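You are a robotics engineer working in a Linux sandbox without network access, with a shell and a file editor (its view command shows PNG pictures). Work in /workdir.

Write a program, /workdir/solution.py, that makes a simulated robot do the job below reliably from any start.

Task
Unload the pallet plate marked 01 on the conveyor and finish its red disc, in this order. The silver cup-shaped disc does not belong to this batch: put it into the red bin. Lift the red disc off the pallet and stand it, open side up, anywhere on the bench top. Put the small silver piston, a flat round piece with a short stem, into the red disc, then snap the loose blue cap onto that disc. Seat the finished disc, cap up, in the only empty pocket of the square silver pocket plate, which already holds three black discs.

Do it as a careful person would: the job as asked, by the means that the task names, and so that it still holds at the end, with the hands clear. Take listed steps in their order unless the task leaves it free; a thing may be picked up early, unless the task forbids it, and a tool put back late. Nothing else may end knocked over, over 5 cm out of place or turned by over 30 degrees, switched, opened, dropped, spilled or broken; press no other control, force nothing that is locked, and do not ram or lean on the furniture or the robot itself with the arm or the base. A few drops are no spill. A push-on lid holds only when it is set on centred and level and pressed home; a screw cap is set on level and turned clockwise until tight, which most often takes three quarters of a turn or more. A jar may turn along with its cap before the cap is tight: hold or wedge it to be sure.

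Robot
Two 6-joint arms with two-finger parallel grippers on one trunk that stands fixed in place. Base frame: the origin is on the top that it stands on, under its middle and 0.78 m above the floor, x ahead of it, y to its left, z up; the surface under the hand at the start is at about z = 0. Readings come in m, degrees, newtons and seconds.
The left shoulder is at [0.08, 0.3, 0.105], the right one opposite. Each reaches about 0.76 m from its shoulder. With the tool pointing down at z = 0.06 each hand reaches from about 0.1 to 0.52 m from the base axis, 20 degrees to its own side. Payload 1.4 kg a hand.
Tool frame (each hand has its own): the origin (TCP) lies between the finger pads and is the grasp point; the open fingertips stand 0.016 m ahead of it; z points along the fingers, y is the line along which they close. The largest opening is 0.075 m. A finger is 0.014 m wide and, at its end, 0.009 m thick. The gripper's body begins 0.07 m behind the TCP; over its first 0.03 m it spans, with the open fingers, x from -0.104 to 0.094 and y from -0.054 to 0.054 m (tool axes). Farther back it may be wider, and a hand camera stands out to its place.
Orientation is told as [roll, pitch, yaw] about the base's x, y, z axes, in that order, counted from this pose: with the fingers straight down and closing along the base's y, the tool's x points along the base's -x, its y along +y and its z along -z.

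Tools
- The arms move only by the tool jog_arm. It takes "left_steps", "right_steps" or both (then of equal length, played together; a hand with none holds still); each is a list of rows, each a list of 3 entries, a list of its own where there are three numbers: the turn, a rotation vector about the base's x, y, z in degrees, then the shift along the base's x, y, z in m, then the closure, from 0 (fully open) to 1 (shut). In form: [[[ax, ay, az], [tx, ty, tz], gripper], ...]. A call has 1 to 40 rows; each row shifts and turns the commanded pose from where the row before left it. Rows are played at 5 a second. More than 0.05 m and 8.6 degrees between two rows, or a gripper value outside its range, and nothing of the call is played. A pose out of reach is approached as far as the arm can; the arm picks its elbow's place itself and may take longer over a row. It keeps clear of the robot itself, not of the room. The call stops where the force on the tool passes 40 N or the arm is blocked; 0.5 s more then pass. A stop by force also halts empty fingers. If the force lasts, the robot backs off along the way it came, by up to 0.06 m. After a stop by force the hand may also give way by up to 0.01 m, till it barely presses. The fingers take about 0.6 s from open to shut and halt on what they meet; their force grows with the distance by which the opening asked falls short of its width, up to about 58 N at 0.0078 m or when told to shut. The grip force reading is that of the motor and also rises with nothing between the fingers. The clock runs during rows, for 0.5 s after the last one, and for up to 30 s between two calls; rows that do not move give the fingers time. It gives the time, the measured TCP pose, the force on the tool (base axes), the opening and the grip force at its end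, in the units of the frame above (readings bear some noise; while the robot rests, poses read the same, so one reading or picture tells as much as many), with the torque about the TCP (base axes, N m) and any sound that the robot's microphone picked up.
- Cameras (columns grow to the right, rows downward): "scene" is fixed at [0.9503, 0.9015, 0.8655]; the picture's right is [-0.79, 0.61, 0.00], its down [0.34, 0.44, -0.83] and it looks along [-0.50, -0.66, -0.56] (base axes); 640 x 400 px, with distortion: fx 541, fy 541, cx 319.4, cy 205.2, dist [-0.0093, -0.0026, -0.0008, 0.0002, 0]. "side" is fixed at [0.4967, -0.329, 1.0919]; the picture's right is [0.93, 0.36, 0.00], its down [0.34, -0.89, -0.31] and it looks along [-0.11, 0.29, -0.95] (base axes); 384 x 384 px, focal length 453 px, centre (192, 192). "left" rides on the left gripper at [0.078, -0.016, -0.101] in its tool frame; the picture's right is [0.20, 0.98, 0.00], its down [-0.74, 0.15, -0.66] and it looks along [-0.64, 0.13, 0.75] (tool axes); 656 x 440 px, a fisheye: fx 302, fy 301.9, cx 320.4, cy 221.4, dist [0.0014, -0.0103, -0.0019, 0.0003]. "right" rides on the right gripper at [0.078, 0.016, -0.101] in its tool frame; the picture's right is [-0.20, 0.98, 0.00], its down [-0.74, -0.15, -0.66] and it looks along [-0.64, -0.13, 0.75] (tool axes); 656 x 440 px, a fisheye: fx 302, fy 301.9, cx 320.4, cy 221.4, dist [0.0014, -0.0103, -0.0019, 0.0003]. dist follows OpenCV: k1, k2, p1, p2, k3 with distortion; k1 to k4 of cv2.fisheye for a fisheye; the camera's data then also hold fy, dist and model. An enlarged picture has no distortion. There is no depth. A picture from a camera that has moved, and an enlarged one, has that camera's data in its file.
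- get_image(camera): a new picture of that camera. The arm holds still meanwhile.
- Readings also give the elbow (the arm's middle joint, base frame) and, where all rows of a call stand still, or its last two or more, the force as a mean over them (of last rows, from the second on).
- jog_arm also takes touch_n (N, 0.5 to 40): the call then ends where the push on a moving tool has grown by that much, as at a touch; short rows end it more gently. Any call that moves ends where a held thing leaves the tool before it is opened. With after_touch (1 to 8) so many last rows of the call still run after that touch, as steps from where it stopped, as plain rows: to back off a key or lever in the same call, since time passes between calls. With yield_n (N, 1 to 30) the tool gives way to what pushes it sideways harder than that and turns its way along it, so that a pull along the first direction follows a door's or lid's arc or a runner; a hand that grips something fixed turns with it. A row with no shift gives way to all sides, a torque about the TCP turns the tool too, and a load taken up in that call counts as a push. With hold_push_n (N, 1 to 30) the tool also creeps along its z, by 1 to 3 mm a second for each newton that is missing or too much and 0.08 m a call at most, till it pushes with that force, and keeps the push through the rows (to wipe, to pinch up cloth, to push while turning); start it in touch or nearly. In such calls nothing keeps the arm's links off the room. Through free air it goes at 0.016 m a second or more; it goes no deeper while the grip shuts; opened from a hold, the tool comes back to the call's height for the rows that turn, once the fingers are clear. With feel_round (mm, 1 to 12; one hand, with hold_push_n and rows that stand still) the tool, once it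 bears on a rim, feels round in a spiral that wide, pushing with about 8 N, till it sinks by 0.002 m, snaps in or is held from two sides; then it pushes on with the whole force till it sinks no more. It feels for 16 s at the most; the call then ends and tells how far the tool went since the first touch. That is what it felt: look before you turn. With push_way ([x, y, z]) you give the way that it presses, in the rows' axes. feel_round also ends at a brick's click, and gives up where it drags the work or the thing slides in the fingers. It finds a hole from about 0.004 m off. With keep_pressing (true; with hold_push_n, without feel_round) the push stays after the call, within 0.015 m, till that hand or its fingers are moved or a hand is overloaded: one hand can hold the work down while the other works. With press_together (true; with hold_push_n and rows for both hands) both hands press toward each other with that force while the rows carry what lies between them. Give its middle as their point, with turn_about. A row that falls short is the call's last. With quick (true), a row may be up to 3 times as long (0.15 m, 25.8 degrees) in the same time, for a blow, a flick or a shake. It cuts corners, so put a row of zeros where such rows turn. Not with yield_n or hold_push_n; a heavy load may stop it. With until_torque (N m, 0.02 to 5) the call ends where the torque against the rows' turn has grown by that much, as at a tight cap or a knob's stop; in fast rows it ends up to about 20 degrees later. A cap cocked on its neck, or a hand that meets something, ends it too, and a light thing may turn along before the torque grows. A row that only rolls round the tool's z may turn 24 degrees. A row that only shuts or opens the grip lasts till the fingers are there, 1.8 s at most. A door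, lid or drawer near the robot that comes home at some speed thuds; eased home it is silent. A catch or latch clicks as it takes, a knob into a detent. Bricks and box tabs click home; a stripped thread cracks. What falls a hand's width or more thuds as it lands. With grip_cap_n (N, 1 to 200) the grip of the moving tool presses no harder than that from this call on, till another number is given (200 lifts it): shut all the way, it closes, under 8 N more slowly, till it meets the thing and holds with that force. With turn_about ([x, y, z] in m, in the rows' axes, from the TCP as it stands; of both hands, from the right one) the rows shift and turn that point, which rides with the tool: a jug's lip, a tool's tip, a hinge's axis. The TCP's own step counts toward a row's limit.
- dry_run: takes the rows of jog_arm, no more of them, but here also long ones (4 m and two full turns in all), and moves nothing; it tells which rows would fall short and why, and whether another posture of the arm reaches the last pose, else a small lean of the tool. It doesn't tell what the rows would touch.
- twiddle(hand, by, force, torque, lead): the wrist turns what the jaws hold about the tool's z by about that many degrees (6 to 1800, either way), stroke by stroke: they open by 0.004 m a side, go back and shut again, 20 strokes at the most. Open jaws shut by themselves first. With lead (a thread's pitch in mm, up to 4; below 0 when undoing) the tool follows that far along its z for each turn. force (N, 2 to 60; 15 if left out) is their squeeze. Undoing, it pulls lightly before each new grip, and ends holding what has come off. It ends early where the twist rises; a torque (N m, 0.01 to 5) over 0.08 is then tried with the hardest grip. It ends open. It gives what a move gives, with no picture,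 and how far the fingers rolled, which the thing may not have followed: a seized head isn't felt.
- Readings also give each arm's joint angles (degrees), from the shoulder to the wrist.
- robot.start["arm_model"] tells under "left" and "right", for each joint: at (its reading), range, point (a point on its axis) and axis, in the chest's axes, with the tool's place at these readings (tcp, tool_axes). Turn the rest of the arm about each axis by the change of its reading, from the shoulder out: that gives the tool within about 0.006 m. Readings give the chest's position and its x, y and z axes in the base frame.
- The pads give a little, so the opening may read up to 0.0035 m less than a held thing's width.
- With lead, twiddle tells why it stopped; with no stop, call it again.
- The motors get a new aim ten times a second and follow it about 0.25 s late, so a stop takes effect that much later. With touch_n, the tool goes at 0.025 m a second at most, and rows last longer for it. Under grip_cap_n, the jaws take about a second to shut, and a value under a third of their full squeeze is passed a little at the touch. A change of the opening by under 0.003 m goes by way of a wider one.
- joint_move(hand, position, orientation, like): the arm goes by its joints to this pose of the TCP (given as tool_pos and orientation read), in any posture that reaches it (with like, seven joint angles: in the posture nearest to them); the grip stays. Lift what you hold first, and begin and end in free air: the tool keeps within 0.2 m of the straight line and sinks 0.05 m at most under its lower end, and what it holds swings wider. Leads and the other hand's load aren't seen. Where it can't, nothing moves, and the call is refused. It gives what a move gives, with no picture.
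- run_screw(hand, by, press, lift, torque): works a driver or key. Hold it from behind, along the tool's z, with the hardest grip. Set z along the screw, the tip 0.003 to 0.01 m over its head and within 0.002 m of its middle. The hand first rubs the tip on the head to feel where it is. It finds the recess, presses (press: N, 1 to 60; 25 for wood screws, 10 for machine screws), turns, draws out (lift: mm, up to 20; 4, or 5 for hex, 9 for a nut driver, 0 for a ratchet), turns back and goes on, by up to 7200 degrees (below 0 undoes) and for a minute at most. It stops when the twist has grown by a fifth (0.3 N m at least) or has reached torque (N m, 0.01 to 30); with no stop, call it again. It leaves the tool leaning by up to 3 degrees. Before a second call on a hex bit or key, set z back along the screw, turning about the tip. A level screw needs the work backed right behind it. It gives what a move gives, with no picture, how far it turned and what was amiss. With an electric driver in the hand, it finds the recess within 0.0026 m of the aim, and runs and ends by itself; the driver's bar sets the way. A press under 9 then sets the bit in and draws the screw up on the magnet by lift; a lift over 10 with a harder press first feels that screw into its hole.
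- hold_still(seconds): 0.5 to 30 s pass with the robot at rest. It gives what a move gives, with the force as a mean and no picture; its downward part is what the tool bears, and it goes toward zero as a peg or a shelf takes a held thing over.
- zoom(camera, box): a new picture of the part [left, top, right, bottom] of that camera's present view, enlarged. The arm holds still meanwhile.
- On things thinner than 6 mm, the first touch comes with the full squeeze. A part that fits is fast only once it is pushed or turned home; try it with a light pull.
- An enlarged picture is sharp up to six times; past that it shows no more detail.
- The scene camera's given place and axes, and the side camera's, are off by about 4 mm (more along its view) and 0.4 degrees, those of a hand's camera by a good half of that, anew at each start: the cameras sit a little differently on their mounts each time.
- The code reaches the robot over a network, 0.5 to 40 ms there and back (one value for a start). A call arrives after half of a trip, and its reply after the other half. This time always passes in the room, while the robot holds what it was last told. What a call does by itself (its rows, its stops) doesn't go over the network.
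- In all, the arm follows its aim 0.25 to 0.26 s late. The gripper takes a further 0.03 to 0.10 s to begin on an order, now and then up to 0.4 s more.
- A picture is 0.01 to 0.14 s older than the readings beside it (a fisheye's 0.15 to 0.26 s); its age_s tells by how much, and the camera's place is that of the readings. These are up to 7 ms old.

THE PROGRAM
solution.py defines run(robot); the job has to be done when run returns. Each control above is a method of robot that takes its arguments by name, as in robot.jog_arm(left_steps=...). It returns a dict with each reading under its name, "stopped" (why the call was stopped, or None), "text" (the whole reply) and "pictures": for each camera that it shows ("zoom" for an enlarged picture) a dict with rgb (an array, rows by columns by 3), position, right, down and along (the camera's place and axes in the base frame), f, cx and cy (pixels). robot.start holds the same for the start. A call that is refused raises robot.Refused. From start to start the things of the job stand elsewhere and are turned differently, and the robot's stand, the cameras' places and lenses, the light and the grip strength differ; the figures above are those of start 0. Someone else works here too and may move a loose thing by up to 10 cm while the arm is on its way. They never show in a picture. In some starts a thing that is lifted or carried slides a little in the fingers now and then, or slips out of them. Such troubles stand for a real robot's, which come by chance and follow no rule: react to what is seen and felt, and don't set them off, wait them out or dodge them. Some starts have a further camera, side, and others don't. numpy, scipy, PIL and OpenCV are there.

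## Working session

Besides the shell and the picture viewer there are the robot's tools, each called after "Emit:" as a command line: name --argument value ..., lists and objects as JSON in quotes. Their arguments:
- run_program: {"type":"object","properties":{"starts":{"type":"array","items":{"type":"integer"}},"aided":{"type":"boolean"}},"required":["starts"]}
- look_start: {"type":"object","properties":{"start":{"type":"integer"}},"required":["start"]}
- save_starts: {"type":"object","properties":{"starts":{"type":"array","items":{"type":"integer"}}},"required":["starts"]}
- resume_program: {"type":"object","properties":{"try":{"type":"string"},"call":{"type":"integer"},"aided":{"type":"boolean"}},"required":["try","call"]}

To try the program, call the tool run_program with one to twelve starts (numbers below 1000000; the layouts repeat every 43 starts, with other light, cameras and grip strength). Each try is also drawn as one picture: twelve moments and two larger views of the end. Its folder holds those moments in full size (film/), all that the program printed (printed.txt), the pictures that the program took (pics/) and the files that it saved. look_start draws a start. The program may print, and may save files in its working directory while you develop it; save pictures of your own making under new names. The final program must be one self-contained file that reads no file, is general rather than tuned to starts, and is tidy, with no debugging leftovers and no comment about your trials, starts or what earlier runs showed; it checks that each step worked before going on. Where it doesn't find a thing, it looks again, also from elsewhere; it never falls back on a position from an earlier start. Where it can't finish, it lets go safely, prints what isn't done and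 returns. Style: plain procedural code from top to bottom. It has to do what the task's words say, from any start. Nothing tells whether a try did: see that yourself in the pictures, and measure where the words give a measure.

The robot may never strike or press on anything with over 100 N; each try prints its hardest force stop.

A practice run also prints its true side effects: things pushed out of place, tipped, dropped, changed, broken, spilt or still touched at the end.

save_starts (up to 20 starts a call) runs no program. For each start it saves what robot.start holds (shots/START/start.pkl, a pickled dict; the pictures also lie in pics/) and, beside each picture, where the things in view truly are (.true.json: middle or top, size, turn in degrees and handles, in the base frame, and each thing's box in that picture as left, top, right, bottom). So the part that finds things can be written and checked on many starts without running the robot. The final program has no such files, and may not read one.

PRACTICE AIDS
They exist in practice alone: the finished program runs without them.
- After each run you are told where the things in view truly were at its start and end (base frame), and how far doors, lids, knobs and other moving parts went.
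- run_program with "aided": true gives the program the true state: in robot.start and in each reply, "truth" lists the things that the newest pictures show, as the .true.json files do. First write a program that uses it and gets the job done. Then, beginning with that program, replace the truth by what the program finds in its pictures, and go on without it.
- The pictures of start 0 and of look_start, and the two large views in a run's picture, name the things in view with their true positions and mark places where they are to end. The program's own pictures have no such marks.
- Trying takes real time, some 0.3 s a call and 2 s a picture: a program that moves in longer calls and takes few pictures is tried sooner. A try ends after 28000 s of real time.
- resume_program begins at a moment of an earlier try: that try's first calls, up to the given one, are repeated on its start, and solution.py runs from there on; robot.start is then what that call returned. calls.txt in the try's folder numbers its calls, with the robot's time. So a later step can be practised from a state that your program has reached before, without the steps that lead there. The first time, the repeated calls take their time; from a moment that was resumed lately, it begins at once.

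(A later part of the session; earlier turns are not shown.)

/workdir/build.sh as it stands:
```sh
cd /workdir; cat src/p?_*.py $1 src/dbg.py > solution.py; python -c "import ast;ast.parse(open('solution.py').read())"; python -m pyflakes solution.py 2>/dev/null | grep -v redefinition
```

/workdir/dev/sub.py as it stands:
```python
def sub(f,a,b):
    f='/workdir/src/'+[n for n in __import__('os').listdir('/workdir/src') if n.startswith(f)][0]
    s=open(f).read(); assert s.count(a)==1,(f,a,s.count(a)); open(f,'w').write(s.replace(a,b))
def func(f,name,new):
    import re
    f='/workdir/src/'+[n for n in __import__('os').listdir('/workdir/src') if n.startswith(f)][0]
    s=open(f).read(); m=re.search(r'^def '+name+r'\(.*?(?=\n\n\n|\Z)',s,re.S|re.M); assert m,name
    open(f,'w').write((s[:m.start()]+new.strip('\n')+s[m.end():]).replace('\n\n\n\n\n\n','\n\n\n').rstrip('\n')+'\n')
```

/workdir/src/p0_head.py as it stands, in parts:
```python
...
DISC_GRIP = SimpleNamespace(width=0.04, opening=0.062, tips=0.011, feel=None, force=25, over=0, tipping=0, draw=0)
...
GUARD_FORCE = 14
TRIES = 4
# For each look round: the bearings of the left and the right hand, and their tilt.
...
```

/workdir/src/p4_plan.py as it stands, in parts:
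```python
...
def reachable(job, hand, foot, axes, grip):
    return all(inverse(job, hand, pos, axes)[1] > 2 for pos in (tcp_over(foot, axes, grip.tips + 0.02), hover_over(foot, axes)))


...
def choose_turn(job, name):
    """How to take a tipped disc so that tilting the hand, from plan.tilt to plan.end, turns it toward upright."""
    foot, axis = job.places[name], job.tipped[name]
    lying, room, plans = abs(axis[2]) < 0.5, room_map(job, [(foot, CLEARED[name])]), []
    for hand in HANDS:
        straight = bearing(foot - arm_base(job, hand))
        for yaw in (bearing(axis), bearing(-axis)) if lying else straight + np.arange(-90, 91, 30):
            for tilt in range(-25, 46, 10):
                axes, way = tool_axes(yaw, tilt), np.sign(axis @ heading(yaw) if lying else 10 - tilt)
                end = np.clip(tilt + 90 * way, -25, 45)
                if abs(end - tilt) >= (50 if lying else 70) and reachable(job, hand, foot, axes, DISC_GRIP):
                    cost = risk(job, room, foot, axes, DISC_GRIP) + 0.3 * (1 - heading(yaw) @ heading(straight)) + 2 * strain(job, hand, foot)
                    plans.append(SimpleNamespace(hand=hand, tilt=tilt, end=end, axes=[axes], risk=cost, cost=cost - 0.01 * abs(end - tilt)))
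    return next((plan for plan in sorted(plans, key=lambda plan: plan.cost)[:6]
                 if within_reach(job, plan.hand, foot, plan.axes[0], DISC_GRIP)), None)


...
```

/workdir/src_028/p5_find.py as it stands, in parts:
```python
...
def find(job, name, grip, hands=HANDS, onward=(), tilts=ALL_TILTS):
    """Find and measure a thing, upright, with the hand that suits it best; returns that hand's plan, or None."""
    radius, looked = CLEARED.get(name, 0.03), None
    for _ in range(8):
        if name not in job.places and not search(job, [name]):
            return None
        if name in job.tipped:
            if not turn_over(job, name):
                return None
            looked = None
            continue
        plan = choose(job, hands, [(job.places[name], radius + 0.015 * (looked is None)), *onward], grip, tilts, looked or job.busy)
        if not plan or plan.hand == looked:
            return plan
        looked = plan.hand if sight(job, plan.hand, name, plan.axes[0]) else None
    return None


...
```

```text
truly, at the start (base frame, m): disc middle [0.564, -0.065, 0.161], turned 0.0 degrees; rejects bin middle [0.371, -0.28, 0.025], turned 89.0 degrees; disc middle [0.564, 0.061, 0.161], turned 0.0 degrees; work bench top [0.225, 0.35, 0.0], turned 0.0 degrees; piston middle [0.33, 0.368, 0.008], turned -139.0 degrees; silver plate second pocket top [0.347, 0.171, 0.008], turned 0.0 degrees; conveyor stop button middle [0.432, 0.349, 0.06], slid to -0.0 (shut 0.0, open 0.004); emergency stop middle [0.49, 0.349, 0.081], slid to 0.0 (shut 0.0, open 0.008); conveyor start button middle [0.432, 0.388, 0.06], slid to -0.0 (shut 0.0, open 0.004); belt speed dial middle [0.441, 0.435, 0.064], turned to 0.0 degrees (shut -45.0, open 45.0); cap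 middle [0.413, 0.171, 0.031], turned 0.0 degrees; disc middle [0.413, 0.171, 0.019], turned 0.0 degrees; pocket plate middle [0.38, 0.138, 0.008], turned 0.0 degrees; destination switch middle [0.443, 0.503, 0.064], turned to -45.0 degrees (shut -45.0, open 45.0); disc middle [0.413, 0.105, 0.019], turned 0.0 degrees; disc middle [0.347, 0.105, 0.019], turned 0.0 degrees
truly, at the end (base frame, m): disc middle [0.36, -0.282, 0.016], turned -4.0 degrees; rejects bin middle [0.371, -0.28, 0.025], turned 89.0 degrees; disc middle [0.457, 0.005, 0.02], turned -39.0 degrees; work bench top [0.225, 0.35, 0.0], turned 0.0 degrees; piston middle [0.33, 0.368, 0.008], turned -139.0 degrees; silver plate second pocket top [0.347, 0.171, 0.008], turned 0.0 degrees; disc tray middle [0.265, 0.5, 0.008], turned 0.0 degrees; belt speed dial middle [0.441, 0.435, 0.064], turned to 0.0 degrees (shut -45.0, open 45.0); conveyor start button middle [0.432, 0.388, 0.06], slid to -0.0 (shut 0.0, open 0.004); conveyor stop button middle [0.432, 0.349, 0.06], slid to -0.0 (shut 0.0, open 0.004); destination switch middle [0.443, 0.503, 0.064], turned to -45.0 degrees (shut -45.0, open 45.0); emergency stop middle [0.49, 0.349, 0.081], slid to 0.0 (shut 0.0, open 0.008); pallet gate middle [0.471, 0.6, 0.135], slid to 0.0 (shut 0.0, open 0.024); main switch middle [0.496, 0.503, 0.064], turned to 90.0 degrees (shut 0.0, open 90.0); measure button middle [0.336, 0.71, 0.027], slid to -0.0 (shut 0.0, open 0.004); cap middle [0.413, 0.171, 0.031], turned 0.0 degrees
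truly, parts that move: conveyor stop button slides from 0 (shut) to 4 (open) mm: -0 at the start, -0 to -0 on the way, -0 at the end; emergency stop slides from 0 (shut) to 8 (open) mm: 0 at the start, 0 to 0 on the way, 0 at the end; conveyor start button slides from 0 (shut) to 4 (open) mm: -0 at the start, -0 to -0 on the way, -0 at the end; belt speed dial turns from -45 (shut) to 45 (open) degrees: 0 at the start, 0 to 0 on the way, 0 at the end; destination switch turns from -45 (shut) to 45 (open) degrees: -45 at the start, -45 to -45 on the way, -45 at the end; pallet gate slides from 0 (shut) to 24 (open) mm: 0 at the start, 0 to 0 on the way, 0 at the end; main switch turns from 0 (shut) to 90 (open) degrees: 90 at the start, 90 to 90 on the way, 90 at the end; measure button slides from 0 (shut) to 4 (open) mm: -0 at the start, -0 to -0 on the way, -0 at the end
Not done: stand the red disc on the bench
Not done: put the piston into the red disc
Not done: snap the loose cap onto the red disc
Not done: seat the finished disc in the empty pocket

start 18: the program ran to its end; ended at 318 s after 229 calls; force stops 0; side effects: none; picture: runs/033_start18/film.png
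truly, at the start (base frame, m): disc middle [0.514, -0.015, 0.161], turned 0.0 degrees; rejects bin middle [0.445, -0.127, 0.025], turned -82.0 degrees; disc middle [0.514, 0.111, 0.161], turned 0.0 degrees; work bench top [0.175, 0.4, 0.0], turned 0.0 degrees; piston middle [0.391, 0.197, 0.008], turned -110.0 degrees; silver plate second pocket top [0.404, 0.123, 0.008], turned 0.0 degrees; emergency stop middle [0.44, 0.399, 0.081], slid to 0.0 (shut 0.0, open 0.008); conveyor stop button middle [0.382, 0.399, 0.06], slid to -0.0 (shut 0.0, open 0.004); conveyor start button middle [0.382, 0.438, 0.06], slid to -0.0 (shut 0.0, open 0.004); parts scale middle [0.538, -0.35, 0.009], turned 0.0 degrees; belt speed dial middle [0.391, 0.485, 0.064], turned to 0.0 degrees (shut -45.0, open 45.0); cap middle [0.47, 0.123, 0.031], turned 0.0 degrees; disc middle [0.47, 0.123, 0.019], turned 0.0 degrees; pocket plate middle [0.437, 0.09, 0.008], turned 0.0 degrees; parts scale tare button middle [0.59, -0.412, 0.019], slid to -0.0 (shut 0.0, open 0.002); destination switch middle [0.393, 0.553, 0.064], turned to -45.0 degrees (shut -45.0, open 45.0)
truly, at the end (base frame, m): disc middle [0.43, -0.123, 0.016], turned -69.0 degrees; rejects bin middle [0.445, -0.127, 0.025], turned -82.0 degrees; disc middle [0.403, 0.124, 0.021], turned -2.0 degrees; work bench top [0.175, 0.4, 0.0], turned 0.0 degrees; piston middle [0.403, 0.124, 0.021], turned -122.0 degrees; silver plate second pocket top [0.404, 0.123, 0.008], turned 0.0 degrees; conveyor start button middle [0.382, 0.438, 0.06], slid to -0.0 (shut 0.0, open 0.004); conveyor stop button middle [0.382, 0.399, 0.06], slid to -0.0 (shut 0.0, open 0.004); disc tray middle [0.215, 0.55, 0.008], turned 0.0 degrees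; belt speed dial middle [0.391, 0.485, 0.064], turned to 0.0 degrees (shut -45.0, open 45.0); destination switch middle [0.393, 0.553, 0.064], turned to -45.0 degrees (shut -45.0, open 45.0); emergency stop middle [0.44, 0.399, 0.081], slid to 0.0 (shut 0.0, open 0.008); main switch middle [0.446, 0.553, 0.064], turned to 90.0 degrees (shut 0.0, open 90.0); pallet gate middle [0.421, 0.65, 0.135], slid to 0.0 (shut 0.0, open 0.024); measure button middle [0.286, 0.76, 0.027], slid to -0.0 (shut 0.0, open 0.004); parts scale middle [0.538, -0.35, 0.009], turned 0.0 degrees
truly, parts that move: emergency stop slides from 0 (shut) to 8 (open) mm: 0 at the start, 0 to 0 on the way, 0 at the end; conveyor stop button slides from 0 (shut) to 4 (open) mm: -0 at the start, -0 to -0 on the way, -0 at the end; conveyor start button slides from 0 (shut) to 4 (open) mm: -0 at the start, -0 to -0 on the way, -0 at the end; belt speed dial turns from -45 (shut) to 45 (open) degrees: 0 at the start, 0 to 0 on the way, 0 at the end; parts scale tare button slides from 0 (shut) to 2 (open) mm: -0 at the start, -0 to -0 on the way, -0 at the end; destination switch turns from -45 (shut) to 45 (open) degrees: -45 at the start, -45 to -45 on the way, -45 at the end; main switch turns from 0 (shut) to 90 (open) degrees: 90 at the start, 90 to 90 on the way, 90 at the end; pallet gate slides from 0 (shut) to 24 (open) mm: 0 at the start, 0 to 0 on the way, 0 at the end
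```

```bash
cd /workdir; python dev/sum.py 033; cut -c1-220 runs/033_start16/out.txt | tail -45
```

```text
033_start10 10:DISCARD 34:risk0.8 41:STAND down 63:INSERT tip9 110:SNAP cap6.9T 152:SEAT pk[3.9,-2.0,-0.5] | 188 calls 631s
033_start11 10:DISCARD 31:thud 34:LOST-silver 34:DISCARD 57:turn down 100:STAND down 122:INSERT 133:BUMP-piston 135:INSERT tip7 188:SNAP cap4.1F pressT 252:SEAT pk[3.4,-3.2,0.2] | 292 calls 1039s
033_start13 11:DISCARD 42:STAND down 65:INSERT down tip6 147:SNAP cap6.9F pressT 191:SEAT pk[0.2,-1.2,2.9] | 232 calls 778s
033_start14 16:reach 19:DISCARD blk 52:STAND down 73:INSERT tip8 124:SNAP blk cap1.5F centre pressT 174:SEAT pk[-1.9,-1.7,5.2] | 213 calls 714s
033_start15 12:DISCARD 43:STAND down 67:INSERT 83:BUMP-piston 85:INSERT tip9 140:SNAP cap6.0T 181:SEAT pk[-1.0,1.5,3.9] | 218 calls 706s
033_start16 12:DISCARD 44:STAND 57:thud 58:LOST-red 58:STAND 63:STAND 63:STAND | 64 calls 204s
033_start18 11:DISCARD 42:STAND down 69:INSERT 76:risk1.0 down tip8 154:SNAP cap3.2F pressT 193:SEAT pk[-2.1,-1.6,4.2] | 229 calls 759s
033_start2 16:DISCARD 47:STAND down 69:INSERT tip9 118:SNAP cap4.6F centre pressT 174:SEAT pk[3.2,2.2,-0.4] | 211 calls 697s
033_start4 10:DISCARD 34:risk1.0 41:STAND down 66:INSERT 73:risk0.8 87:BUMP-piston 89:INSERT tip8 144:SNAP cap5.2F pressT 199:SEAT pk[-2.3,1.5,7.2] | 239 calls 725s
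033_start6 10:DISCARD 31:risk0.8 41:STAND down 65:INSERT blk tip8 124:SNAP cap5.3F pressT 172:SEAT pk[-1.6,-0.6,3.2] | 210 calls 657s
033_start7 12:DISCARD 44:STAND down 66:INSERT tip8 115:SNAP cap7.1T 157:SEAT pk[1.5,-1.4,3.8] | 200 calls 696s
033_start8 18:DISCARD 43:risk0.9 50:STAND down 72:INSERT tip8 119:SNAP cap6.4T 166:SEAT pk[2.2,-1.8,2.7] | 204 calls 663s
11      -> [314.9, 381.0, -1.4] offset [0.0, 0.3, 0.0, 0.2, 1.9, 3.0, -0.5]
12 ===== discard_silver_disc
14 plan left 40 [0] 0.26 0.11 
16 confirm left red disc on the pallet [565.1, 82.0, 149.2] [(0.92, [560.0, 73.0, 146.0])]
17    fit l red disc on the pallet 0.955 [559.5, 73.4, 146.2] ax [0.7, 0.5] d [-0.1, 0.7, 0.3] err [-4, 12, -3] 0
17      -> [560.6, 73.6, 148.6] offset [0.0, 0.0, 0.0, 0.4, 1.6, 3.0, -1.1]
18 plan left 40 [0] 0.26 0.11 
18 confirm left silver disc on the pallet None [(0.52, [565.0, -54.0, 149.0]), (0.34, [668.0, 8.0, 149.0]), (0.34, [664.0, 146.0, 149.0])]
19    fit l silver disc on the pallet 0.851 [560.7, -48.8, 152.2] ax [0.3, 0.3] d [-3.9, 5.6, 3.6] err [-3, 16, 3] 0
19      -> [560.2, -48.1, 149.8] offset [0.0, 0.2, 0.0, 0.4, 1.7, 3.0, -1.4]
21 plan right 40 [0] 0.262 0.112 
23 confirm right red disc on the pallet [560.6, 73.6, 148.6] [(0.96, [558.0, 61.0, 148.0])]
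24    fit r red disc on the pallet 0.977 [561.2, 64.0, 146.4] ax [-2.9, 3.4] d [3.3, 2.6, -1.7] err [-3, 3, -3] 0
24      -> [543.9, 82.1, 149.4] offset [0.0, -0.0, 0.0, 0.1, 0.8, -3.5, 1.8]
24 confirm right silver disc on the pallet [560.2, -48.1, 149.8] [(0.52, [554.0, -44.0, 149.0])]
25    fit r silver disc on the pallet 0.739 [554.3, -44.4, 150.4] ax [-1.2, -0.1] d [0.5, -0.8, 1.0] err [-10, 21, 1] 0
25      -> [553.5, -44.3, 149.2] offset [0.0, 0.0, 0.0, 0.1, 0.9, -3.5, 1.9]
26 plan right 40 [0] 0.261 0.111 
28    fit r silver disc on the pallet 0.769 [556.6, -45.5, 146.6] ax [-2.6, -0.4] d [3.1, -1.2, -2.6] err [-7, 19, -2] 0
28      -> [553.8, -46.8, 148.6] offset [0.0, -0.3, 0.0, -0.0, 1.5, -3.6, 2.0]
31 gripped silver disc 0.038 [11.8, 0.0, 24.6]
34 plan right 20 [0] 0.15 0.12 
36 confirm right bin [388.7, -275.8, 0.0] [(0.94, [365.0, -269.0, 0.0])]
37 plan right 20 [15] 0.779 0.749 
40 confirm right bin [365.3, -268.8, 0.0] [(0.95, [362.0, -266.0, 0.0])]
44 ===== stand_red_disc
45 plan right 55 [0] 0.363 0.123 
47 confirm right red disc on the pallet [543.9, 82.1, 149.4] [(0.96, [544.0, 81.0, 151.0])]
48    fit r red disc on the pallet 0.989 [545.8, 82.6, 150.1] ax [0.1, 0.2] d [1.3, 1.8, -1.0] err [-18, 22, 1] 0
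48      -> [546.0, 83.2, 149.5] offset [0.0, -0.3, 0.0, 0.1, 1.4, -3.6, 2.0]
49 plan right 55 [0] 0.364 0.124 
51    fit r red disc on the pallet 1.0 [552.5, 75.2, 150.4] ax [-0.8, 0.6] d [6.6, -8.0, 0.8] err [-11, 14, 1] 0
51      -> [552.4, 75.0, 149.1] offset [0.0, -0.2, 0.0, 0.1, 1.4, -3.5, 2.6]
54 gripped red disc 0.039 [16.3, 0.0, 22.3]
56 spot [340.0, 16.0, 0.0]
57       # heard: thud | stopped in row 9 (right hand): the held thing left the tool; the commanded pose is now the measured one
58 LOST red disc 0.0
58 ===== stand_red_disc
60 confirm left red disc None [(0.17, [527.0, -13.0, -42.0])]
61    fit l red disc 0.235 [564.8, -31.3, -61.1] ax [5.6, -5.8] d [38.3, -18.5, -19.5] err [108, -36, -56] 90
62    fit l tipped red disc 0.775 [467.9, 30.2, 20.3] ax [-35.2, -45.2] d [-58.6, 43.0, 61.9] err [11, 25, 25] 90
62    face True 89.306
63 ===== stand_red_disc
63 ===== stand_red_disc
64 real 204.262 cpu 19.522
```

```bash
cd /workdir; for s in 11:122:135 15:67:85 4:66:89; do IFS=: read a b c <<< $s; echo == $a; awk -v b=$b -v c=$c '$1>=b && $1<=c' runs/033_start$a/out.txt | grep -v -- '->' | cut -c1-230; done
```

```text
== 11
122 ===== insert_piston
125 plan left 15 [0, 0] 0.175 0.097 
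127 confirm left piston [347.0, 116.1, 1.5] [(0.67, [342.0, 124.0, 0.0])]
128    fit l piston 0.886 [343.1, 123.2, 2.3] ax [2.7, 0.1] d [1.1, -0.3, 2.3] err [12, 0, 2] 0
130 plan left 15 [0, 0] 0.146 0.067 
133    fit l piston 0.0 [341.9, 133.9, 6.5] ax [0.0, 0.0] d [-3.5, 11.5, 6.2] err [32, 86, 6] 0
133 BUMP piston
135 ===== insert_piston
== 15
67 ===== insert_piston
70 plan left 15 [0, 0] 0.144 0.075 
72 confirm left piston [415.1, 186.0, 1.4] [(0.85, [427.0, 179.0, 0.0])]
73    fit l piston 0.841 [423.2, 180.8, 2.0] ax [2.3, -1.3] d [-3.6, 1.8, 2.0] err [13, -4, 2] 0
75 plan left 15 [0, 0] 0.75 0.681 
76 plan left 15 [0] 0.077 0.077 
78 confirm left piston [424.6, 180.4, 0.3] [(0.84, [426.0, 177.0, 0.0])]
79    fit l piston 0.83 [424.4, 178.7, -0.1] ax [2.0, -1.9] d [-1.6, 1.7, -0.1] err [14, -6, 0] 0
80 plan left 5 [0] 0.351 0.291 
83    fit l piston 0.0 [426.3, 177.7, -10.8] ax [0.0, 0.0] d [1.5, -0.7, -10.8] err [-53, 42, -11] 0
83 BUMP piston
85 ===== insert_piston
== 4
66 ===== insert_piston
68 plan left 10 [0, 0] 0.15 0.046 
70 confirm left piston [247.6, 316.0, -0.5] [(0.79, [243.0, 316.0, 0.0])]
71    fit l piston 0.795 [243.6, 317.4, -4.2] ax [0.7, 0.3] d [0.5, 1.2, -4.2] err [-13, 3, -4] 0
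73 plan left 5 [-90, 0] 0.815 0.688 
74 plan left 10 [0] 0.081 0.051 
76 confirm left piston [245.1, 317.6, -1.7] [(0.85, [245.0, 317.0, 0.0])]
77    fit l piston 0.807 [245.4, 317.9, -2.3] ax [0.1, 0.3] d [0.7, 0.5, -2.3] err [-12, 4, -2] 0
78 plan left 5 [-75] 0.671 0.611 
81    fit l piston 0.898 [246.0, 317.8, 1.9] ax [0.7, -2.9] d [-0.6, -0.2, 3.0] err [-11, 4, 2] 0
87    fit l piston 0.0 [243.9, 326.6, 6.7] ax [0.0, 0.0] d [-1.4, 10.0, 5.9] err [47, -33, 7] 0
87 BUMP piston
89 ===== insert_piston
```

```bash
cd /workdir; cat > tmp/e.py <<'EOF'
exec(open('/workdir/dev/sub.py').read())
sub('p4','''                if abs(end - tilt) >= (50 if lying else 70) and reachable(job, hand, foot, axes, DISC_GRIP):
''','''                end = end if abs(end - tilt) >= (50 if lying else 70) else tilt
                if reachable(job, hand, foot, axes, DISC_GRIP):
''')
sub('p4','''turns it toward upright."""''','''turns it toward upright.

    Where it lies too awkwardly for that, the two are equal, and it is only moved to a better place.
    """''')
sub('p5','for _ in range(8):','for _ in range(12):')
sub('p0','TRIES = 4','TRIES = 6')
EOF
python tmp/e.py; sh build.sh
```

```text
(no output)
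```

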